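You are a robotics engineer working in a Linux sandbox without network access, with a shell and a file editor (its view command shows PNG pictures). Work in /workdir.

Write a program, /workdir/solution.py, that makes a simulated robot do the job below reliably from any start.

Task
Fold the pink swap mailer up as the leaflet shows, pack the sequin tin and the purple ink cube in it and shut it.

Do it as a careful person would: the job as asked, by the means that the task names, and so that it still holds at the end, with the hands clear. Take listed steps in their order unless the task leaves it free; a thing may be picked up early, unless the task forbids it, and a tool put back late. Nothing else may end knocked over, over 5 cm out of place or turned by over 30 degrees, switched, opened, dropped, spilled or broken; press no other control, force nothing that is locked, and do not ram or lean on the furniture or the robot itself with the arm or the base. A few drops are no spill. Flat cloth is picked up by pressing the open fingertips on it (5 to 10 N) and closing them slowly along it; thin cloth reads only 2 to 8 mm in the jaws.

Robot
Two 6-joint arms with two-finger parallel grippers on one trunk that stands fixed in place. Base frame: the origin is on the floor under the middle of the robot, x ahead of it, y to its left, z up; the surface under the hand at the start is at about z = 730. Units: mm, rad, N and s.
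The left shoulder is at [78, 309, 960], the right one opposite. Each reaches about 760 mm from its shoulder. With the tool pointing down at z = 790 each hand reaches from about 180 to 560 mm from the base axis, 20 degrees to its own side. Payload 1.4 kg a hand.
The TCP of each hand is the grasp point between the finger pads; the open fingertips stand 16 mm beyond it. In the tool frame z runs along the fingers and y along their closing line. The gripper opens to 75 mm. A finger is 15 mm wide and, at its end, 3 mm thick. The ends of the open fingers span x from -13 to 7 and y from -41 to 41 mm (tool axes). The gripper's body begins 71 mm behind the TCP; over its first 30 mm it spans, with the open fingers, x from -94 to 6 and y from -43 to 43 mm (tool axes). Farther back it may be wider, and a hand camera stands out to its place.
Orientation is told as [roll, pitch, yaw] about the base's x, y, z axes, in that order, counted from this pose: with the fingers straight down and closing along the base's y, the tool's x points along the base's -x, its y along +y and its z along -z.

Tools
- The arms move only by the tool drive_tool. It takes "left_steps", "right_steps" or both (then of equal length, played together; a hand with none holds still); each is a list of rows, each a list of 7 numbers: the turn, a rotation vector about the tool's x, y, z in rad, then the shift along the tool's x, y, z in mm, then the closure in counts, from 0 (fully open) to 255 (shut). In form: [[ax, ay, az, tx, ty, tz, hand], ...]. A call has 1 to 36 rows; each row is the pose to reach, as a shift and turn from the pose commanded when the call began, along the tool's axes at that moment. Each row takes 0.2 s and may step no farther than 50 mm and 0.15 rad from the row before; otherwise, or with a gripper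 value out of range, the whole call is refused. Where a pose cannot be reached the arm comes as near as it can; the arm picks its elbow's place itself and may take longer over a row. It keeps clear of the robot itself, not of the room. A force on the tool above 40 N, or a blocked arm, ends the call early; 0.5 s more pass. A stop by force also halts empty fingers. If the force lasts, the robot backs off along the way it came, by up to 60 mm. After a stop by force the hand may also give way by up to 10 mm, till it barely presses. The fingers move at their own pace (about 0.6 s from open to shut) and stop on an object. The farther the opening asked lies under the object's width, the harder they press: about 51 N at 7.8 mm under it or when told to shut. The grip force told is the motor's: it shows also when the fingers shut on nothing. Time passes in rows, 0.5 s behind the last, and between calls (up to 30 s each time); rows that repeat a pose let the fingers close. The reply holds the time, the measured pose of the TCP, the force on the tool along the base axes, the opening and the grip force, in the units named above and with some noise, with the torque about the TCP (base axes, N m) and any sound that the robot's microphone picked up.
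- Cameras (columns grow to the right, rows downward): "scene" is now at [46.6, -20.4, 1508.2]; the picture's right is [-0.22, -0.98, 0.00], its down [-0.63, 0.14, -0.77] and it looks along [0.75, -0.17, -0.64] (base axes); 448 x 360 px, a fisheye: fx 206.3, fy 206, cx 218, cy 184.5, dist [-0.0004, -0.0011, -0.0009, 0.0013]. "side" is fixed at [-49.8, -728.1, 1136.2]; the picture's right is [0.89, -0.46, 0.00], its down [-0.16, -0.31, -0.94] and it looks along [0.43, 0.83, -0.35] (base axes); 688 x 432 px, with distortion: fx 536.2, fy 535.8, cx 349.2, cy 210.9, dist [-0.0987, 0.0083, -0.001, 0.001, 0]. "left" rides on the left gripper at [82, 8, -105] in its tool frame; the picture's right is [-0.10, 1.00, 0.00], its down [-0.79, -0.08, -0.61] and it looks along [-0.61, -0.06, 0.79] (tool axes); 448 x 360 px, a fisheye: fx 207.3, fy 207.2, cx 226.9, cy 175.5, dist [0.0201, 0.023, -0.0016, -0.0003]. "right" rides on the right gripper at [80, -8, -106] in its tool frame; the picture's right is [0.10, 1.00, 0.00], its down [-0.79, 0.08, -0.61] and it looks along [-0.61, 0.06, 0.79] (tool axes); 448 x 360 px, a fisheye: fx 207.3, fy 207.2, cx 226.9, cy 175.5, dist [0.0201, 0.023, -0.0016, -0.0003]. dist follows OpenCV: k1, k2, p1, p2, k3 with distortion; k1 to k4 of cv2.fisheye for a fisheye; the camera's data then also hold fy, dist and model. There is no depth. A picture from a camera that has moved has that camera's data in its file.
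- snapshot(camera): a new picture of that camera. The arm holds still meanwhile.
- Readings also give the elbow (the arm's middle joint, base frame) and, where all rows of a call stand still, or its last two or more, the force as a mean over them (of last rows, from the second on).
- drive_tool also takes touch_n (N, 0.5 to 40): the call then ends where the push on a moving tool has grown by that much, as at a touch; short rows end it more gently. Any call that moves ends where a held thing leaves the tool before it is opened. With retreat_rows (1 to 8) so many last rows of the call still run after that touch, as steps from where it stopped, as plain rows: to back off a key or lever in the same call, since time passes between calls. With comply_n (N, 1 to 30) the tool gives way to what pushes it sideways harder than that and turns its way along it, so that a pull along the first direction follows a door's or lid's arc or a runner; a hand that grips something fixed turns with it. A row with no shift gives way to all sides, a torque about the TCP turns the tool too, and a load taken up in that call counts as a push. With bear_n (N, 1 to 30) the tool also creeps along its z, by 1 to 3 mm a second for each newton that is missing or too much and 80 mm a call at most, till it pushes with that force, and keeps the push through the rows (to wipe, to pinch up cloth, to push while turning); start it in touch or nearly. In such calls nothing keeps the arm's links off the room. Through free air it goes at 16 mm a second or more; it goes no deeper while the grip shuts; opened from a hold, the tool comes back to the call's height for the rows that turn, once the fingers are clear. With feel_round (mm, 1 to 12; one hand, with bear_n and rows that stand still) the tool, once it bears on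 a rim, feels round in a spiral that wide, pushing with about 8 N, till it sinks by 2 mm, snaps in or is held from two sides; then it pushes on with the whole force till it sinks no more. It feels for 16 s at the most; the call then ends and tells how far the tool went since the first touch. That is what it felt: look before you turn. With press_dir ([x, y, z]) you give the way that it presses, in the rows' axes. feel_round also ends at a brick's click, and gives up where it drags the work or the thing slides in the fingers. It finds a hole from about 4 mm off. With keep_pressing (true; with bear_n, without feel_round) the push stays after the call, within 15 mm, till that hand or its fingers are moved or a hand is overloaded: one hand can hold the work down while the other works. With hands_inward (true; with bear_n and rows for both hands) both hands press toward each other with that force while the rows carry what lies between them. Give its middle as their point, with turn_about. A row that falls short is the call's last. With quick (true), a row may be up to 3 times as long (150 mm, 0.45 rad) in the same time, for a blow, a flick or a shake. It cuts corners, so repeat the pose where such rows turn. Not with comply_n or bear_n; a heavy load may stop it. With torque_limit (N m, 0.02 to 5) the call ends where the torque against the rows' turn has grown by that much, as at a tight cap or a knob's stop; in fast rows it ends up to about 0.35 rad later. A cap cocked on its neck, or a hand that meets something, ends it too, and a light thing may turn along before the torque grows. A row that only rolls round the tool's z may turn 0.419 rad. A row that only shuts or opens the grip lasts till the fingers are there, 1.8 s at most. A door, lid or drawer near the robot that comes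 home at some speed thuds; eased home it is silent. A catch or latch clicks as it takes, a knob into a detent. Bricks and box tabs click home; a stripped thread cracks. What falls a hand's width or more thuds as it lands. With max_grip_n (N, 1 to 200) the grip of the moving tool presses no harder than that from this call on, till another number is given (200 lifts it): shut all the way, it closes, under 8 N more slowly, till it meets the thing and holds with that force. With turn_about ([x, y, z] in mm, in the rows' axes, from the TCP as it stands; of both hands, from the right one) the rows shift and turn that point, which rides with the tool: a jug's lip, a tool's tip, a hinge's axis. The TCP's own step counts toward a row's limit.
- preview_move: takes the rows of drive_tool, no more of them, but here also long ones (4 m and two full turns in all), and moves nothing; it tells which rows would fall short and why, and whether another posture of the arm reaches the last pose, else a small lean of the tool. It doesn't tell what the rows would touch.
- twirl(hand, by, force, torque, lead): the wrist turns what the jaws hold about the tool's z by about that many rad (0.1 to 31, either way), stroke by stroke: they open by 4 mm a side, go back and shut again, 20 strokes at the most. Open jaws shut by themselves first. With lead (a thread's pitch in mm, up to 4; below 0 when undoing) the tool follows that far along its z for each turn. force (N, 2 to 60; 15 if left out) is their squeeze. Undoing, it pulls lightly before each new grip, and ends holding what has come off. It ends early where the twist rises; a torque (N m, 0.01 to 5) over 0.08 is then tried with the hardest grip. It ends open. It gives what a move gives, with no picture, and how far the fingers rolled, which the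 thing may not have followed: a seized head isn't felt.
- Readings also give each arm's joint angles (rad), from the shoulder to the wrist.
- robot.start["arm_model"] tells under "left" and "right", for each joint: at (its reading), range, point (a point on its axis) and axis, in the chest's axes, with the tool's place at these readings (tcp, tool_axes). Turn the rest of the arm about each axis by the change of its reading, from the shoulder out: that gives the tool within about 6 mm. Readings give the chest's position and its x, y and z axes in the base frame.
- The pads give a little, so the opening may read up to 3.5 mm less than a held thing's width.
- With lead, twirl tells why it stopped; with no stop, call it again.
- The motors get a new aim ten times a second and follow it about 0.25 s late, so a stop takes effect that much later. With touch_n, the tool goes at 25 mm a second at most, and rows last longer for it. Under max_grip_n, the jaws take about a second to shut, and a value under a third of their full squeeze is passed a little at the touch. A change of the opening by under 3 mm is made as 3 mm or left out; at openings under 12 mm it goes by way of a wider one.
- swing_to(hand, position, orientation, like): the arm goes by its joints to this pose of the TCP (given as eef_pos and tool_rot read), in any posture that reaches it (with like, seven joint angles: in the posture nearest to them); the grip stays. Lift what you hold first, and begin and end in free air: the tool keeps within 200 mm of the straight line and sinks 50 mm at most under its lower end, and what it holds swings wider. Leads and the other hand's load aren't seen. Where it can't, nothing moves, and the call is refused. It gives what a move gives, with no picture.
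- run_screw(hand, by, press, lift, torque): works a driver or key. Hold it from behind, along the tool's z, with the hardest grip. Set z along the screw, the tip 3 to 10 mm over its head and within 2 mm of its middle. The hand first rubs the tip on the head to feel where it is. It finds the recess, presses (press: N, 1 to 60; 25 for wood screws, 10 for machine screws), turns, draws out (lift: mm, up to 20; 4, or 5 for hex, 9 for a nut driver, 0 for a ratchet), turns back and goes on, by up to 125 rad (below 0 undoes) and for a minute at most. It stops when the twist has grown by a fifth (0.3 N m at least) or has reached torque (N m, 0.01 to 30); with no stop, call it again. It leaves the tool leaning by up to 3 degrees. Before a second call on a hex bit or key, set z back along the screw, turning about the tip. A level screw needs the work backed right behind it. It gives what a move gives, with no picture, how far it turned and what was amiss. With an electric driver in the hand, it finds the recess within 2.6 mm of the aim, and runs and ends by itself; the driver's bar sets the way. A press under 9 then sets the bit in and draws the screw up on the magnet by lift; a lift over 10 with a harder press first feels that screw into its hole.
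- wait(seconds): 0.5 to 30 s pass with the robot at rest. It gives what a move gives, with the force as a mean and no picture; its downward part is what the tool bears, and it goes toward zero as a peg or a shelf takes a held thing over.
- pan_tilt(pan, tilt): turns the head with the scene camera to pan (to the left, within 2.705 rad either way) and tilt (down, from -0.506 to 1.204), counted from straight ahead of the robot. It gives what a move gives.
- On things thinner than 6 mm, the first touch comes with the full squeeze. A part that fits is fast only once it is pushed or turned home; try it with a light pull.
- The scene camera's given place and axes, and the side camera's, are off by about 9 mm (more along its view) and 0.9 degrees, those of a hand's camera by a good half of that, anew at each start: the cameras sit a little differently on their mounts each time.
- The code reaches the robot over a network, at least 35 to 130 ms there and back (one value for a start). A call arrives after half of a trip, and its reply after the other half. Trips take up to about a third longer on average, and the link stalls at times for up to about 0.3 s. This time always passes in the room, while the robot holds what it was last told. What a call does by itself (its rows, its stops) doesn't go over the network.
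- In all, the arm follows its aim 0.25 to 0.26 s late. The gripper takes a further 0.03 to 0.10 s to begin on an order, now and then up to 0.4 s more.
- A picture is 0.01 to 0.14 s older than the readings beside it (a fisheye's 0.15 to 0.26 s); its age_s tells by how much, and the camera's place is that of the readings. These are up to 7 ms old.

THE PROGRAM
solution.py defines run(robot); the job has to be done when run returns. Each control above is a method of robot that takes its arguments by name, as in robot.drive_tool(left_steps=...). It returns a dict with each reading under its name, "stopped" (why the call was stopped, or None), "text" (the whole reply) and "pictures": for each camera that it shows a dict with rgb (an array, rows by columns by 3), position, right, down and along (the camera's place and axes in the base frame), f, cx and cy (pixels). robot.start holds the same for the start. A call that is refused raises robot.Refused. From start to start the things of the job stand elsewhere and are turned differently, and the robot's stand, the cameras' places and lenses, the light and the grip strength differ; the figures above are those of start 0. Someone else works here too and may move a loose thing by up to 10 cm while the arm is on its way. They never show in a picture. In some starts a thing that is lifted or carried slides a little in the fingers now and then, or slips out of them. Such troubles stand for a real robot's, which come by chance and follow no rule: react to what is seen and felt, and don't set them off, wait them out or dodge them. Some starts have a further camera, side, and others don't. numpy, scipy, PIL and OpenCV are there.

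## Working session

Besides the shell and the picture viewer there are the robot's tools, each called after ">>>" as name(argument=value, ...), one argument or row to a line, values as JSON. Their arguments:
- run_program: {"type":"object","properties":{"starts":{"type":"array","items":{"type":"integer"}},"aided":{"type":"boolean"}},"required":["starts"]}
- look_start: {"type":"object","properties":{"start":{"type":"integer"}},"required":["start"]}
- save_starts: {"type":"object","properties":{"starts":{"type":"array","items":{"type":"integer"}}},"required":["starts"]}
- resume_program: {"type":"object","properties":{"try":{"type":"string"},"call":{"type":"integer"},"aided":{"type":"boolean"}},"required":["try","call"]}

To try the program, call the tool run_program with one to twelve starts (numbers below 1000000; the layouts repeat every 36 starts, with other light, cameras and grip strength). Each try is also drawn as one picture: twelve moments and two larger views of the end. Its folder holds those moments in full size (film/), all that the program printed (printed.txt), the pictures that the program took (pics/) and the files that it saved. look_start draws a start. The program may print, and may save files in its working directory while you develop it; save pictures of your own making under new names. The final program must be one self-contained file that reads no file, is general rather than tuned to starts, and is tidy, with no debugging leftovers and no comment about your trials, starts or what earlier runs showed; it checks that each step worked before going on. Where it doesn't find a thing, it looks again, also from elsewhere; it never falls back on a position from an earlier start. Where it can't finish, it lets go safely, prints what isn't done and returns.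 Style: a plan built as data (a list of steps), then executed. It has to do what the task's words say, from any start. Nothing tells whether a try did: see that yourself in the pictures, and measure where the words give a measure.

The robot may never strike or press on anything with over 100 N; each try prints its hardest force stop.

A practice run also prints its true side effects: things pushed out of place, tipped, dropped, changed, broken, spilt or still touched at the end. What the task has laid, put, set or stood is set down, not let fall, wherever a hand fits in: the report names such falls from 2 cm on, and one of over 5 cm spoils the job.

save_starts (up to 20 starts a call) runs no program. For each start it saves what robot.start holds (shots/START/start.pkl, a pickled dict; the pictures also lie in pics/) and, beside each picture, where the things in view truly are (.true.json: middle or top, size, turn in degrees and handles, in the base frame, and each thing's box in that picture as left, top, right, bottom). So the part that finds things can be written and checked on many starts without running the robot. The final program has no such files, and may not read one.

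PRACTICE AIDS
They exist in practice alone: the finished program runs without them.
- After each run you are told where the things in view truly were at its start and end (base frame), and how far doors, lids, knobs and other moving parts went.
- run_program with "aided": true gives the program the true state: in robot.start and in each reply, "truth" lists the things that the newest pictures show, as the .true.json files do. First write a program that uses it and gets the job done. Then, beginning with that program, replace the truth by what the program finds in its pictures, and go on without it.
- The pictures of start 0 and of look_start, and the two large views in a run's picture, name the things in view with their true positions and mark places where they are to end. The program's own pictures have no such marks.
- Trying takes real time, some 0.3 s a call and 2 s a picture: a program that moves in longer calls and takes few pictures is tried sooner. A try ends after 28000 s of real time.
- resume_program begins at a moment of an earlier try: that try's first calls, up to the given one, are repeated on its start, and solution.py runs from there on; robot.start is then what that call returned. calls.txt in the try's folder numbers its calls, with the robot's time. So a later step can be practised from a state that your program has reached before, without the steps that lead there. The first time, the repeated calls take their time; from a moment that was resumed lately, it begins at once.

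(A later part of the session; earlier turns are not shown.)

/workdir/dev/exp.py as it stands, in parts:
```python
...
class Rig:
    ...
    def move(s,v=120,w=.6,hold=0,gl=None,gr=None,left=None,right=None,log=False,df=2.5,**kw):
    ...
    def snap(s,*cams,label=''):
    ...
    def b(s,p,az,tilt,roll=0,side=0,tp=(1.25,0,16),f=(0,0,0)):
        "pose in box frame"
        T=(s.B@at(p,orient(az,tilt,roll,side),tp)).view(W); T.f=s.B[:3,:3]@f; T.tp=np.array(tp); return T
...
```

```bash
cd /workdir && cat solution.py && cat dev/exp.py && cat dev/dry.py
```

```text
import sys; sys.path.insert(0,'/workdir/dev')
from exp import *
cs=lambda a:(np.cos(np.radians(a)),np.sin(np.radians(a)))
def run(robot):
    R=Rig(robot,8,('027_start8',43))
    L=lambda x,y,z,f=0:R.b([x,y,z],-55,38,f=(0,0,-f))
    Y=-66
    P=lambda x,z,f=(0,0,0),t=2:R.b([x,Y,z],180,t,-90,tp=(1.25,-18.4,16),f=f)
    def A(a,N=4,T=.3):
        c,s=cs(a); return P(78.5+46*c,46*s,(-N*c-T*s,.5,-N*s+T*c))
    R.move(left=[L(-50,-38,20)],right=[P(130,30)],gr=128)
    R.move(left=[L(-50,-38,3),L(-50,-38,3,20)],v=50)
    for top in (12,20,30,35,40):
        R.move(right=[P(130,12),P(130,0),P(130,0,(0,0,-3)),P(124.5,0,(-4,0,-3))],v=40)
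        R.move(right=[A(a) for a in np.linspace(0,top,4)],v=40,log=True)
        R.snap('right')
        R.move(right=[A(top,0,0),P(135,25)],df=9)
        R.snap('right',label='rel')
        if R.ang.get('RFE',0)>7: break
    R.shots=[]
    def G(w,r,off=0,x=106,lean=None):
        c,s=cs(w); return R.b([x,-51-r*c,r*s+1],90,90-w if lean is None else lean,-90,tp=(1.25,off,16))
    R.move(right=[G(20,70,-10,lean=52)],gr=186)
    R.move(right=[G(1.5,53,-10,lean=52),G(2,30,-10,lean=52)],v=30,log=True)
    R.snap('right','left',label='under')
    R.move(right=[G(20,30,lean=52)],gr=255,hold=3,v=20,log=True)
    R.snap('right',label='grip')
    R.move(left=[L(-50,-38,3),L(-30,40,80)])
    R.move(right=[G(w,30) for w in range(40,91,10)],log=True)
    R.snap('right','left')
    R.move(gr=120,hold=2); R.move(right=[G(60,90,lean=10)])
    R.snap('right','left')
"""quick rig for physics experiments on start 8 / 2 (aided, stored calibration)"""
import pickle,os,time,sys
from util import *
from kin import *
from cal3 import gen
from fing import fitfing
from tmpl import delta
H=('left','right')
def lerp(A,B,t): return pose(A[:3,3]+(B[:3,3]-A[:3,3])*t,Rot.from_rotvec(rotvec(B[:3,:3]@A[:3,:3].T)*t).as_matrix()@A[:3,:3])
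def at(p,R,tp=(1.25,0,16)): return pose(np.array(p,float)-R@np.array(tp),R)
def short(n): return ''.join(w[0] for w in n[17:].split()).upper()
KP=np.array([80,80,80,10,10,10.])*1000
class W(np.ndarray):
    f=np.zeros(3); tp=np.array([1.25,0,16])
class Rig:
    def __init__(s,robot,st,resume=None):
        s.robot=robot; s0=pickle.load(open(f'/workdir/shots/{st}/start.pkl','rb')); cal=pickle.load(open('/workdir/dev/cal.pkl','rb'))
        s.K={h:chain(s0,h) for h in H}; s.x={h:cal[st,h][0] for h in H}; s.M={};s.D={}
        for h in H:
            M=cal[st,h][1]; s.M[h]=delta(M,fitfing(s0['pictures'][h],M,74.9)[0]); s.D[h]=M@inv(s.M[h])
        s.cmd={h:pose(s0[h+'_eef_pos'],rpy(s0[h+'_tool_rot'])) for h in H}; s.g={h:0 for h in H}; s.q={h:s.K[h].at for h in H}
        s.f={h:np.zeros(3) for h in H}; s.qc=dict(s.q); s.r=s0; s.n=0; s.B=boxT(truth(st)['pink swap mailer']); s.shots=[]; s.tp={}; s.ang={}
        if resume:
            s.cmd,s.g,s.q,s.r,s.n,s.B,*f=pickle.load(open(f'/workdir/runs/{resume[0]}/ck_{resume[1]}.pkl','rb'))
            if f: s.f=f[0]
    def ck(s,name=None):
        pickle.dump((s.cmd,s.g,s.q,s.r,s.n,s.B,s.f),open(f'ck_{name or s.n}.pkl','wb'))
        if name: print('CK',name,s.n)
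    def wait(s,t): s.robot.wait(seconds=t); s.n+=1
    def true(s,h,q): return gen(s.K[h],q,s.x[h],np.zeros(6))[0]@s.D[h]
    def now(s,h): return s.true(h,np.array(s.r[h+'_joint angles'])[JOINTS])
    def aim(s,h): return s.true(h,s.q[h])
    def ik(s,h,T,q):
        for _ in range(5):
            q,e=s.K[h].ik(T@inv(s.true(h,q))@s.K[h].fk(q),q)
        if e>.5: raise RuntimeError(f'no ik {h} {T[:3,3]} {q} {e}')
        return q
    def move(s,v=120,w=.6,hold=0,gl=None,gr=None,left=None,right=None,log=False,df=2.5,**kw):
        WP={h:([s.aim(h)]+([p] if isinstance(p,np.ndarray) else list(p))) for h,p in zip(H,(left,right)) if p is not None}
        for h,g in zip(H,(gl,gr)):
            if g is not None:
                s.g[h]=g
                if h not in WP: WP[h]=[s.aim(h)]*max([2]+[len(x) for x in WP.values()])
        rows={h:[] for h in WP}; QQ={h:[] for h in WP}
        for i in range(len(next(iter(WP.values())))-1):
            n=max(int(max(np.linalg.norm(P[i][:3,3]-P[i+1][:3,3])/v,np.linalg.norm(rotvec(P[i][:3,:3].T@P[i+1][:3,:3]))/w)/.2)+1 for P in WP.values())
            n=max([n]+[int(np.linalg.norm(getattr(P[i+1],'f',np.zeros(3))-s.f[h])/df)+1 for h,P in WP.items() if P[0] is not P[1]])
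            for h,P in WP.items():
                for k in range(1,n+1):
                    s.q[h]=s.ik(h,lerp(P[i],P[i+1],k/n),s.q[h])
                    f1=getattr(P[i+1],'f',np.zeros(3)) if not (len(P)>1 and P[0] is P[1]) else s.f[h]
                    s.f[h]=s.f[h]+(f1-s.f[h])/(n-k+1)
                    F,PP,A=s.K[h].frames(s.q[h]); s.tp[h]=getattr(P[i+1],'tp',[1.25,0,16]); c=F[:3,3]+F[:3,:3]@s.tp[h]
                    s.qc[h]=s.q[h]+np.cross(A,c-PP)@s.f[h]/KP
                    rows[h].append(s.K[h].fk(s.qc[h])); QQ[h].append(s.qc[h])
        G=[]
        for k in range(len(rows[h])):
            a,b=[balls(s.K[h],QQ[h][k] if h in WP else s.q[h]) for h in H]; G.append([gap_arms(a,b),gap_slab(a),gap_slab(b),gap_table(a)+15,gap_table(b)+15])
        if np.min(G)<12: print('NEAR line',sys._getframe(1).f_lineno,np.min(G,0).round(),file=sys.stderr)
        for h in WP: rows[h]+=rows[h][-1:]*hold
        for i in range(0,len(rows[h]),36):
            a={}
            for h in WP:
                a[h+'_steps']=[[*rotvec((D:=inv(s.cmd[h])@T)[:3,:3]),*D[:3,3],s.g[h]] for T in rows[h][i:i+36]]; s.cmd[h]=rows[h][i:i+36][-1]
            s.r=s.robot.drive_tool(**a,**kw); s.n+=1
            ex={k:v for k,v in s.r.items() if 'sound' in k or 'heard' in k}
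            if ex: print('SOUND',ex)
            for k,t in s.r.items():
                if 'out of reach' in k:
                    raise SystemError('SHORT '+k[:5]+t[:120])
            if s.r['stopped']:
                print('STOP',s.r['stopped'])
                for h in H: s.cmd[h]=pose(s.r[h+'_eef_pos'],rpy(s.r[h+'_tool_rot'])); s.q[h]=np.array(s.r[h+'_joint angles'])[JOINTS]; s.f[h]=np.zeros(3)
                break
        s.ck()
        if log:
            for h in WP: s.rep(h)
    def rep(s,h):
        q=np.array(s.r[h+'_joint angles'])[JOINTS]; F,P,A=s.K[h].frames(q)
        open('/workdir/dev/stiff.txt','a').write(' '.join(map(str,np.r_[q-s.qc[h],np.cross(A,F[:3,3]-P)@s.r[h+'_force']/1000+A@s.r[h+'_wrist_torque']]))+'\n')
        Bi=inv(s.B); tp=np.r_[s.tp[h],1]; A,N=Bi@s.aim(h),Bi@s.now(h)
        print(' ',h[0],'aim',(A@tp)[:3].round(1),'dev',((N-A)@tp)[:3].round(1),np.degrees(rotvec(N[:3,:3]@A[:3,:3].T)).round(1),'F',(Bi[:3,:3]@s.r[h+'_force']).round(1),'gap',s.r[h+'_finger_gap'])
    def snap(s,*cams,label=''):
        A={};m=None
        for c in cams:
            r=s.robot.snapshot(camera=c); s.n+=1; p=r['pictures'][c]
            for t in r.get('truth',[]):
                if 'now' in t and 'mailer' in t['name']: A[short(t['name'])]=int(t['now'])
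                if t['name']=='pink swap mailer': m=t; s.B=boxT(t)
            im=p['rgb']
            if c in H: im=im[::-1,::-1][60:,24:424]
            else:
                u,v=proj(p,s.B[:3,3]+[0,0,40]); k=1.35 if c=='side' else 2.6
                im=cv2.warpAffine(im,np.array([[k,0,200-k*u],[0,k,150-k*v]]),(400,300),flags=cv2.INTER_CUBIC)
            im=np.ascontiguousarray((255*(im/255.)**.75).astype(np.uint8)); cv2.putText(im,f'{s.n} {label}',(4,16),0,.55,(255,255,0),2); s.shots.append(im)
        s.ang.update(A); s.ck()
        print(s.n,label,m and (m['centre'],m['yaw'],m['tilt']),' '.join(f'{k}={v}' for k,v in sorted(A.items()) if v))
        save('/workdir/dev/sheet.jpg',grid(s.shots[-16:],4 if len(s.shots)>9 else 3))
    def b(s,p,az,tilt,roll=0,side=0,tp=(1.25,0,16),f=(0,0,0)):
        "pose in box frame"
        T=(s.B@at(p,orient(az,tilt,roll,side),tp)).view(W); T.f=s.B[:3,:3]@f; T.tp=np.array(tp); return T
    def w(s,p,az,tilt,roll=0,side=0,tp=(1.25,0,16),f=(0,0,0)):
        "pose in base frame, z over the table"
        T=at(np.add(p,[0,0,730]),orient(az,tilt,roll,side),tp).view(W); T.f=np.array(f,float); T.tp=np.array(tp); return T
    def nat(s,h,p,tilt,f=(0,0,0),roll=0):
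        return s.w(p,np.degrees(np.arctan2(p[1]-(300 if h=='left' else -300),p[0]-60)),tilt,roll,f=f)
    def drag(s,pl,pr,goal,N=5,mu=.5):
        B0=s.B; B1=boxT(dict(yaw=goal[2],centre=[*goal[:2],0])); c=np.r_[(np.add(pl,pr))/2,0]; C=pose(c,np.eye(3)); Wp={}
        for h,p in zip(H,(pl,pr)):
            P=np.array([(lerp(B0@C,B1@C,t)@inv(C)@[*p,2.5,1])[:3]-[0,0,730] for t in np.linspace(0,1,9)]); V=np.gradient(P,axis=0); V/=np.linalg.norm(V,axis=1)[:,None]
            Wp[h]=[s.nat(h,P[0]+[0,0,25],20),s.nat(h,P[0],20),s.nat(h,P[0],20,(0,0,-N))]+[s.nat(h,p,20,v*mu*N-[0,0,N]) for p,v in zip(P,V)]+[s.nat(h,P[-1],20,(0,0,-N)),s.nat(h,P[-1],20),s.nat(h,P[-1]+[0,0,30],20)]
        s.move(**{h:Wp[h][:1] for h in H},gl=255,gr=255); s.move(**{h:Wp[h][1:] for h in H},v=60)
import sys,os,runpy,io,contextlib; sys.path.insert(0,'/workdir/dev'); os.chdir('/tmp')
import exp,numpy as np
class Mock:
    def drive_tool(s,**k):
        for h in exp.H:
            if h+'_steps' in k:
                r=np.vstack([np.zeros(7),k[h+'_steps']]); d=np.diff(r,axis=0)
                assert np.linalg.norm(d[:,3:6],axis=1).max()<50 and np.linalg.norm(d[:,:3],axis=1).max()<.15,d
        return s.rig.r
    def wait(s,**k): return s.rig.r
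    def pan_tilt(s,**k): return s.rig.r
init=exp.Rig.__init__
def ini(s,robot,*a,**k): init(s,robot,*a,**k); robot.rig=s; s.r['stopped']=None
exp.Rig.__init__=ini; exp.Rig.snap=lambda s,*a,**k:None; exp.Rig.rep=lambda s,h:None
with contextlib.redirect_stdout(io.StringIO()): runpy.run_path('/workdir/solution.py')['run'](Mock())
print('dry ok')
```

```bash
cd /workdir && cat dev/kin.py && ls dev runs
```

```text
import numpy as np
from scipy.spatial.transform import Rotation as Rot
R0=np.diag([-1.,1,-1])
JOINTS=[0,1,3,4,5,6]
def pose(p,R):
    T=np.eye(4); T[:3,:3]=R; T[:3,3]=p; return T
def rpy(a): return Rot.from_euler('xyz',a).as_matrix()@R0
def inv(T): return pose(-T[:3,:3].T@T[:3,3],T[:3,:3].T)
def turn(axis,a):
    x,y,z=axis; K=np.array([[0,-z,y],[z,0,-x],[-y,x,0]])
    return np.eye(3)+np.sin(a)*K+(1-np.cos(a))*K@K
def rotvec(R): return Rot.from_matrix(R).as_rotvec()
class Chain:
    def __init__(s,m,chest):
        s.at=np.array(m['at'])[JOINTS]; s.range=np.array(m['range'])[JOINTS]
        s.point=np.array(m['point'])[JOINTS]@chest[:3,:3].T+chest[:3,3]
        s.axis=np.array(m['axis'])[JOINTS]@chest[:3,:3].T; s.axis/=np.linalg.norm(s.axis,axis=1)[:,None]
        s.tool=chest@pose(m['tcp'],Rot.from_matrix(np.array(m['tool_axes']).T).as_matrix())
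    def frames(s,q):
        R=np.eye(3); p=np.zeros(3); P=[];A=[]
        for c,a,d in zip(s.point,s.axis,q-s.at):
            P.append(R@c+p); A.append(R@a); R=R@turn(a,d); p=P[-1]-R@c
        return pose(p,R)@s.tool,np.array(P),np.array(A)
    def fk(s,q): return s.frames(q)[0]
    def ik(s,T,q,n=30):
        q=np.array(q,float)
        for _ in range(n):
            F,P,A=s.frames(q)
            e=np.r_[T[:3,3]-F[:3,3],200*rotvec(T[:3,:3]@F[:3,:3].T)]
            if np.linalg.norm(e)<0.02: break
            J=np.vstack([np.cross(A,F[:3,3]-P).T,200*A.T])
            d=np.linalg.solve(J.T@J+9*np.eye(6),J.T@e); d*=min(1,0.5/abs(d).max())
            q=np.clip(q+d,s.range[:,0],s.range[:,1])
        return q,np.linalg.norm(e)
def chain(start,h):
    return Chain(start['arm_model'][h],pose(start['chest position'],np.array(start['chest axes']).T))
def orient(az,tilt,roll=0,side=0):
    "fingers lean out by tilt toward azimuth az, hand rolled about its own z"
    return Rot.from_euler('ZYX',[az,-tilt,side],degrees=True).as_matrix()@turn([0,0,1],np.radians(roll))@R0
BALLS=[np.array(b,float) for b in (
 [(1,0,10,7),(-6,0,-14,13),(-20,0,-45,24),(-6,32,-78,10),(-6,-32,-78,10),(-86,33,-78,11),(-86,-33,-78,11),(-44,0,-85,32),(-44,0,-120,33),(-44,0,-155,33),(10,0,-120,10),(35,0,-120,7),(60,0,-120,7),(88,0,-118,18)],
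 [(3,12,65,39),(3,-12,65,39),(72,12,19,22),(72,-12,19,22),(72,12,-15,22),(72,-12,-15,22),(35,0,17,31)],
 [(-50,0,0,34),(-100,0,10,34),(-160,0,12,40),(-220,0,0,36)])]
RAD=np.concatenate([b[:,3] for b in BALLS])
def balls(k,q):
    F,P,A=k.frames(q); u=P[3]-P[2]; u/=np.linalg.norm(u)
    w=(F@[-44,0,-166,1])[:3]; x=(P[4]-w)/39.5; z=(P[3]-w)/74.2; y=np.cross(z,x)
    return np.vstack([BALLS[0][:,:3]@F[:3,:3].T+F[:3,3],BALLS[1][:,:3]@[x,y,z]+w,BALLS[2][:,:3]@[u,y,np.cross(u,y)]+P[3]])
def gap_arms(a,b): return (np.linalg.norm(a[:,None]-b,axis=2)-RAD-RAD[:,None]).min()
def gap_slab(a):
    u,v=a[:,0]-164,a[:,2]-865
    return (np.hypot(np.maximum(u,0),np.maximum(v,0))+np.minimum(np.maximum(u,v),0)-RAD).min()
def gap_table(a): return (a[3:,2]-RAD[3:]-730).min()
dev:
__pycache__
cal.pkl
cal1.py
cal2.py
cal3.py
coll.pkl
collfit.py
dry.py
exp.py
fing.py
kin.py
sheet.jpg
stiff.txt
study.txt
tmpl.py
util.py
v1.py

runs:
003_start0
004_start0
004_start2
004_start8
005_start2
005_start8
006_start0
007_start8
008_start8
009_start8
010_start8
011_start8
012_start8
013_start8
014_start8
015_start8
016_start8
017_start8
018_start8
019_start8
020_start2
021_start8
022_start8
023_start8
024_start8
025_start8
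026_start8
027_start8
028_start8
029_start8
030_start8
```

>>> resume_program(
  try="027_start8",
  call=43,
  aided=true,
)

```text
start 8: the program ran to its end; ended at 123 s after 41 calls; force stops 0; side effects: none; picture: runs/031_start8/film.png
truly, at the start (base frame, mm): pink swap mailer middle [347.0, 42.0, 731.0], turned -96.0 degrees; sequin tin middle [397.0, -184.0, 739.0], turned -117.0 degrees; pink swap mailer inside top [351.0, 42.0, 732.0], turned -96.0 degrees; purple ink cube middle [545.0, 195.0, 739.0], turned 31.0 degrees; pink swap mailer right inner wall middle [331.0, -114.0, 731.0], turned to -0.0 degrees (shut 90.0, open 0.0); pink swap mailer right wall top middle [334.0, -88.0, 731.0], turned to -0.0 degrees (shut 90.0, open 0.0); pink swap mailer right outer wall middle [336.0, -62.0, 731.0], turned to -0.0 degrees (shut 90.0, open 0.0); pink swap mailer left inner wall middle [363.0, 198.0, 731.0], turned to -0.0 degrees (shut 90.0, open 0.0); pink swap mailer left wall top middle [360.0, 173.0, 731.0], turned to -0.0 degrees (shut 90.0, open 0.0); pink swap mailer right front ear middle [264.0, -50.0, 731.0], turned to -0.0 degrees (shut 90.0, open 0.0); pink swap mailer left outer wall middle [357.0, 147.0, 731.0], turned to -0.0 degrees (shut 90.0, open 0.0); pink swap mailer left front ear middle [284.0, 149.0, 731.0], turned to -0.0 degrees (shut 90.0, open 0.0); pink swap mailer right back ear middle [410.0, -65.0, 731.0], turned to 0.0 degrees (shut 90.0, open 0.0); pink swap mailer left back ear middle [430.0, 134.0, 731.0], turned to 0.0 degrees (shut 90.0, open 0.0); pink swap mailer front wall middle [273.0, 50.0, 731.0], turned to 0.0 degrees (shut 90.0, open 0.0); pink swap mailer right lid wing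 middle [488.0, -63.0, 731.0], turned to 0.0 degrees (shut 90.0, open 0.0)
truly, at the end (base frame, mm): pink swap mailer middle [388.0, -3.0, 731.0], turned -15.0 degrees; sequin tin middle [561.0, -282.0, 739.0], turned -117.0 degrees; pink swap mailer inside top [389.0, 1.0, 732.0], turned -15.0 degrees; purple ink cube middle [499.0, 342.0, 739.0], turned 42.0 degrees; pink swap mailer right front ear middle [467.0, -92.0, 749.0], turned to 9.6 degrees (shut 90.0, open 0.0); pink swap mailer back wall middle [408.0, 70.0, 731.0], turned to 0.0 degrees (shut 90.0, open 0.0); pink swap mailer left back ear middle [310.0, 94.0, 731.0], turned to 0.1 degrees (shut 90.0, open 0.0); pink swap mailer left outer wall middle [287.0, 25.0, 731.0], turned to 0.0 degrees (shut 90.0, open 0.0); pink swap mailer front wall middle [370.0, -69.0, 747.0], turned to 41.1 degrees (shut 90.0, open 0.0); pink swap mailer left wall top middle [261.0, 32.0, 731.0], turned to -0.0 degrees (shut 90.0, open 0.0); pink swap mailer left front ear middle [273.0, -42.0, 746.0], turned to 0.0 degrees (shut 90.0, open 0.0); pink swap mailer right outer wall middle [489.0, -30.0, 731.0], turned to 0.4 degrees (shut 90.0, open 0.0); pink swap mailer lid middle [427.0, 141.0, 731.0], turned to 0.0 degrees (shut 90.0, open 0.0); pink swap mailer right wall top middle [515.0, -37.0, 731.0], turned to -0.0 degrees (shut 90.0, open 0.0); pink swap mailer right inner wall middle [539.0, -44.0, 732.0], turned to 0.1 degrees (shut 90.0, open 0.0); pink swap mailer left lid wing middle [341.0, 166.0, 731.0], turned to 0.0 degrees (shut 90.0, open 0.0)
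truly, parts that move: pink swap mailer right inner wall turns from 90 (shut) to 0 (open) degrees: -0 at the start, -0 to 0.1 on the way, 0.1 at the end; pink swap mailer right wall top turns from 90 (shut) to 0 (open) degrees: -0 at the start, -0 to -0 on the way, -0 at the end; pink swap mailer right outer wall turns from 90 (shut) to 0 (open) degrees: -0 at the start, -0 to 0.4 on the way, 0.4 at the end; pink swap mailer left inner wall turns from 90 (shut) to 0 (open) degrees: -0 at the start, -0 to -0 on the way, 0 at the end; pink swap mailer left wall top turns from 90 (shut) to 0 (open) degrees: -0 at the start, -0 to -0 on the way, -0 at the end; pink swap mailer right front ear turns from 90 (shut) to 0 (open) degrees: -0 at the start, -1 to 33 on the way, 9.6 at the end; pink swap mailer left outer wall turns from 90 (shut) to 0 (open) degrees: -0 at the start, -0 to 0.1 on the way, 0 at the end; pink swap mailer left front ear turns from 90 (shut) to 0 (open) degrees: -0 at the start, -0 to -0 on the way, 0 at the end
  r aim [123.5 -66.    9.6] dev [-2.  -0.2 -4.8] [0.1 0.5 0. ] F [4.  0.2 0.4] gap 37.2
48  ([386.0, -16.0, 731.0], -20.0, 0) RFE=6
50 rel ([386.0, -16.0, 731.0], -20.0, 0) 
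  r aim [121.7 -66.   15.7] dev [-0.7  0.7 -6.2] [0.3 0.7 0.1] F [4.1 0.4 0.8] gap 37.5
53  ([386.0, -16.0, 731.0], -20.0, 0) RFE=12
55 rel ([386.0, -16.0, 731.0], -20.0, 0) 
  r aim [118.3 -66.   23. ] dev [ 0.3 -0.4 -5.6] [0.2 0.7 0. ] F [ 4.  -0.4  0.2] gap 37.5
58  ([386.0, -16.0, 731.0], -20.0, 0) RFE=22
60 rel ([386.0, -16.0, 731.0], -20.0, 0) RFE=4
  r aim [116.2 -66.   26.4] dev [ 0.7  0.2 -6. ] [0.4 0.7 0.1] F [4.7 0.2 0.8] gap 37.2
63  ([386.0, -16.0, 731.0], -20.0, 0) RFE=26
65 rel ([386.0, -16.0, 731.0], -20.0, 0) RFE=7
  r aim [113.7 -66.   29.6] dev [ 0.9 -0.6 -4.7] [0.1 0.4 0.1] F [3.9 0.2 0.7] gap 37.2
68  ([386.0, -16.0, 731.0], -20.0, 0) RFE=33
70 rel ([386.0, -16.0, 731.0], -20.0, 0) RFE=10
  r aim [106. -81.   2.] dev [ 2.  -4.1 -0.7] [-0.6 -0.3 -0.5] F [ 0.7 -0.3 -0.9] gap 20.0
74 under ([386.0, -16.0, 731.0], -19.0, 0) FW=1 RFE=20
  r aim [106.  -79.2  11.3] dev [2.9 1.9 6.1] [ 1.7 -0.5 -0. ] F [ 0.4 -0.4  0.5] gap 1.0
76 grip ([386.0, -16.0, 731.0], -19.0, 0) FW=35
  r aim [106. -51.  31.] dev [1.9 3.  3.1] [ 1.  -0.3  0.2] F [-1.4 -2.4  0.4] gap 1.0
80  ([386.0, -13.0, 733.0], -18.0, 2) BW=1 FW=86 RFE=-1
84  ([388.0, -3.0, 731.0], -15.0, 0) FW=41 RFE=9
```

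View /workdir/dev/sheet.jpg

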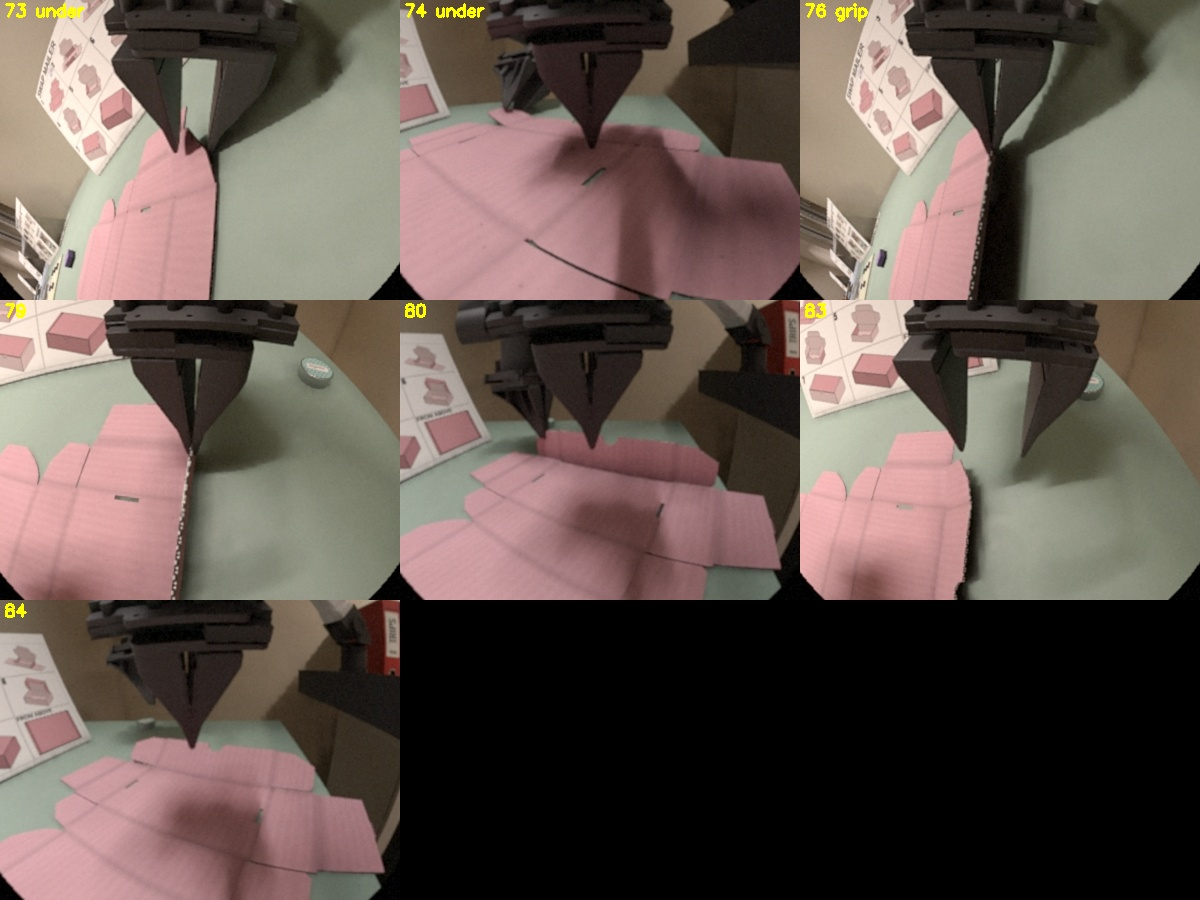

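```bash
cd /workdir
cat dev/tmpl.py | head -30; cat > solution.py <<'E'
import sys; sys.path.insert(0,'/workdir/dev')
from exp import *
cs=lambda a:(np.cos(np.radians(a)),np.sin(np.radians(a)))
def run(robot):
    R=Rig(robot,8,('031_start8',84))
    L=lambda x,y,z,f=0:R.b([x,y,z],-60,40,f=(0,0,-f))
    def S(w,r=33,off=4,lean=35,f=(0,0,0)):
        c,s=cs(w); return R.b([25,-51-r*c-off*s,r*s-off*c+1],90,lean,-90,f=f)
    R.move(left=[L(10,40,20)],right=[R.b([25,-115,50],90,40,-90)],gr=255)
    R.move(left=[L(10,40,3),L(10,40,3,12)],right=[R.b([25,-110,10],90,40,-90),S(25,lean=40)],v=50)
    R.move(right=[S(w) for w in (40,60,80,95)],log=True); R.snap('right')
    for w in (105,115,130,150):
        R.move(right=[S(w)],log=True); R.snap('right')
    R.move(right=[S(172),S(172,f=(0,0,-5))],log=True); R.snap('right')
    R.move(right=[S(w) for w in (150,120,90,60)],log=True); R.snap('right','left')
E
python3 dev/dry.py
```

```text
from util import *
from scipy.optimize import least_squares
from scipy.ndimage import map_coordinates
HALF=[(0,-88),(4.5,-89),(8,-91.4),(10.3,-95),(11,-98.7),(78.5,-98.7),(78.6,-97.5),(100,-96),(124.4,-82),(124.4,-57),(121,-53),(122,-52.3),(128.5,-52.3),(128.8,-49),(133.7,-48.7),(179,-45.8),(179,-11),(181.5,-8),(181.5,0),(181.5,8),(179,11),(179,45.8),(133.7,48.7),(128.8,49),(128.5,52.3),(122,52.3),(121,53),(124.4,57),(124.4,82),(100,96),(78.6,97.5),(73,101),(85.3,106),(93,113.1),(99.6,121.7),(105.3,130.8),(111.6,143),(111.6,180),(73,193.5),(72,198.3),(67.8,198.5),(67.8,218),(65.2,227.9),(60.5,234.3),(54.5,238.3),(46,240.4),(0,240.4)]
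def outline(H=HALF):
    H=np.array(H,float); return np.vstack([H,(H*[-1,1])[::-1][1:-1]])
def samples(O,step=4):
    P=[];N=[]
    for a,b in zip(O,np.roll(O,-1,0)):
        L=np.linalg.norm(b-a); n=int(L/step)
        if L<10: continue
        for i in range(n): P.append(a+(b-a)*(i+.5)/n); N.append([(b-a)[1]/L,-(b-a)[0]/L])
    P=np.array(P);N=np.array(N)
    return np.c_[P,np.ones(len(P))*1.0],np.c_[N,np.zeros(len(P))]
def pink(rgb):
    f=cv2.GaussianBlur(rgb.astype(np.float32),(0,0),0.7)
    return (f[...,0]-f[...,1])/(f[...,0]+f[...,1]+20), f.mean(2)
def delta(T,x):
    T=T.copy(); T[:3,:3]=Rot.from_rotvec(x[:3]).as_matrix()@T[:3,:3]; T[:3,3]+=x[3:6]; return T
def fit(c,B,T=None,O=None):
    T=camT(c) if T is None else T
    P,N=samples(outline() if O is None else O); P=P@B[:3,:3].T+B[:3,3]; N=N@B[:3,:3].T
    pk,v=pink(c['rgb'])
    for w in (30,25,20,15,10,6,4,3,3):
        uv=proj(c,P,T); t=proj(c,P+np.cross([0,0,1],N),T)-uv; n=np.c_[t[:,1],-t[:,0]]; n/=np.linalg.norm(n,axis=1)[:,None]
        n*=np.sign(((proj(c,P+N,T)-uv)*n).sum(1))[:,None]
        s=np.arange(-w-2,w+2.01,0.25); q=uv[:,None]+s[None,:,None]*n[:,None]
        a=map_coordinates(pk,[q[...,1],q[...,0]],order=1); b=map_coordinates(v,[q[...,1],q[...,0]],order=1)
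        g=a[:,4:-12]-a[:,12:-4]; g[(b[:,:-16]<70)|(b[:,16:]<70)|(a[:,16:]>0)|(a[:,:-16]<0.02)]=0
        k=g.argmax(1); ok=g.max(1)>0.04
dry ok
```

>>> resume_program(
  try="031_start8",
  call=84,
  aided=true,
)

```text
start 8: the program ran to its end; ended at 135 s after 17 calls; force stops 0; side effects: swap box is still touched; swap box front is still touched; picture: runs/032_start8/film.png
truly, at the start (base frame, mm): pink swap mailer middle [347.0, 42.0, 731.0], turned -96.0 degrees; sequin tin middle [397.0, -184.0, 739.0], turned -117.0 degrees; pink swap mailer inside top [351.0, 42.0, 732.0], turned -96.0 degrees; purple ink cube middle [545.0, 195.0, 739.0], turned 31.0 degrees; pink swap mailer right inner wall middle [331.0, -114.0, 731.0], turned to -0.0 degrees (shut 90.0, open 0.0); pink swap mailer right wall top middle [334.0, -88.0, 731.0], turned to -0.0 degrees (shut 90.0, open 0.0); pink swap mailer right outer wall middle [336.0, -62.0, 731.0], turned to -0.0 degrees (shut 90.0, open 0.0); pink swap mailer left inner wall middle [363.0, 198.0, 731.0], turned to -0.0 degrees (shut 90.0, open 0.0); pink swap mailer left wall top middle [360.0, 173.0, 731.0], turned to -0.0 degrees (shut 90.0, open 0.0); pink swap mailer right front ear middle [264.0, -50.0, 731.0], turned to -0.0 degrees (shut 90.0, open 0.0); pink swap mailer left outer wall middle [357.0, 147.0, 731.0], turned to -0.0 degrees (shut 90.0, open 0.0); pink swap mailer left front ear middle [284.0, 149.0, 731.0], turned to -0.0 degrees (shut 90.0, open 0.0); pink swap mailer right back ear middle [410.0, -65.0, 731.0], turned to 0.0 degrees (shut 90.0, open 0.0); pink swap mailer left back ear middle [430.0, 134.0, 731.0], turned to 0.0 degrees (shut 90.0, open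 0.0); pink swap mailer front wall middle [273.0, 50.0, 731.0], turned to 0.0 degrees (shut 90.0, open 0.0); pink swap mailer right lid wing middle [488.0, -63.0, 731.0], turned to 0.0 degrees (shut 90.0, open 0.0)
truly, at the end (base frame, mm): pink swap mailer middle [392.0, 2.0, 731.0], turned -13.0 degrees; sequin tin middle [561.0, -282.0, 739.0], turned -117.0 degrees; pink swap mailer inside top [393.0, 6.0, 732.0], turned -13.0 degrees; purple ink cube middle [499.0, 342.0, 739.0], turned 42.0 degrees; pink swap mailer front wall middle [378.0, -60.0, 751.0], turned to 58.2 degrees (shut 90.0, open 0.0); pink swap mailer back wall middle [409.0, 75.0, 731.0], turned to 0.0 degrees (shut 90.0, open 0.0); pink swap mailer right front ear middle [476.0, -79.0, 752.0], turned to 8.6 degrees (shut 90.0, open 0.0); pink swap mailer right back ear middle [506.0, 51.0, 731.0], turned to 0.4 degrees (shut 90.0, open 0.0); pink swap mailer lid middle [425.0, 147.0, 731.0], turned to -0.0 degrees (shut 90.0, open 0.0); pink swap mailer left back ear middle [310.0, 96.0, 731.0], turned to 0.2 degrees (shut 90.0, open 0.0); pink swap mailer right outer wall middle [494.0, -21.0, 731.0], turned to 0.1 degrees (shut 90.0, open 0.0); pink swap mailer left outer wall middle [289.0, 25.0, 731.0], turned to 0.2 degrees (shut 90.0, open 0.0); pink swap mailer left front ear middle [280.0, -37.0, 750.0], turned to 0.0 degrees (shut 90.0, open 0.0); pink swap mailer right lid wing middle [513.0, 129.0, 731.0], turned to 0.3 degrees (shut 90.0, open 0.0); pink swap mailer right wall top middle [520.0, -27.0, 731.0], turned to 1.1 degrees (shut 90.0, open 0.0); pink swap mailer left lid wing middle [338.0, 169.0, 731.0], turned to 0.0 degrees (shut 90.0, open 0.0)
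truly, parts that move: pink swap mailer right inner wall turns from 90 (shut) to 0 (open) degrees: -0 at the start, -0 to 0.1 on the way, 0.1 at the end; pink swap mailer right wall top turns from 90 (shut) to 0 (open) degrees: -0 at the start, -0.1 to 1.1 on the way, 1.1 at the end; pink swap mailer right outer wall turns from 90 (shut) to 0 (open) degrees: -0 at the start, -0 to 0.4 on the way, 0.1 at the end; pink swap mailer left inner wall turns from 90 (shut) to 0 (open) degrees: -0 at the start, -0 to -0 on the way, 0 at the end; pink swap mailer left wall top turns from 90 (shut) to 0 (open) degrees: -0 at the start, -0 to -0 on the way, -0 at the end; pink swap mailer right front ear turns from 90 (shut) to 0 (open) degrees: -0 at the start, -1 to 33 on the way, 8.6 at the end; pink swap mailer left outer wall turns from 90 (shut) to 0 (open) degrees: -0 at the start, -0 to 0.2 on the way, 0.2 at the end; pink swap mailer left front ear turns from 90 (shut) to 0 (open) degrees: -0 at the start, -0 to -0 on the way, 0 at the end
  r aim [ 25.  -52.1  34.2] dev [-2.6 -8.3 -5.3] [-1.3  0.7 -0.4] F [ 0.1 -1.7  0.8] gap 0.0
88  ([388.0, -3.0, 731.0], -15.0, 0) FW=74 RFE=9
  r aim [ 25.  -46.3  33.9] dev [-1.7 -9.9 -4.8] [-1.6  0.6 -0.6] F [-0.4 -3.4  1.1] gap 0.0
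90  ([388.0, -3.0, 731.0], -15.0, 0) FW=82 RFE=9
  r aim [ 25.  -40.7  32.6] dev [ -2.8 -10.2  -4.8] [-1.8  0.9 -0.5] F [-1.5 -2.6 -0.4] gap 0.0
92  ([388.0, -3.0, 731.0], -15.0, 0) FW=92 RFE=9
  r aim [ 25.  -32.9  28.8] dev [ -1.5 -13.7  -5.1] [-2.2  1.  -0.8] F [-0.9 -3.8 -0.1] gap 0.0
94  ([388.0, -3.0, 731.0], -15.0, 0) FW=102 RFE=9
  r aim [ 25.  -24.4  21. ] dev [ -0.1 -22.5  -8.1] [-3.7  1.4 -1.4] F [-0.9 -7.   3.2] gap 0.0
96  ([389.0, -2.0, 731.0], -15.0, 0) FW=102 RFE=8 RWT=1
  r aim [ 25.  -18.9   9.5] dev [ -0.4 -28.2 -10.4] [-5.8  1.3 -1.9] F [ 0.3 -8.5 10.2] gap 0.0
98  ([392.0, 2.0, 731.0], -13.0, 0) FW=75 RFE=8 RWT=1
  r aim [ 25.  -71.   27.6] dev [-1.4 -0.7 -5.7] [-0.6  0.7 -0.1] F [ 0.6  1.1 -0.9] gap 0.0
101  ([392.0, 2.0, 731.0], -13.0, 0) FW=58 RFE=8 RWT=1
```

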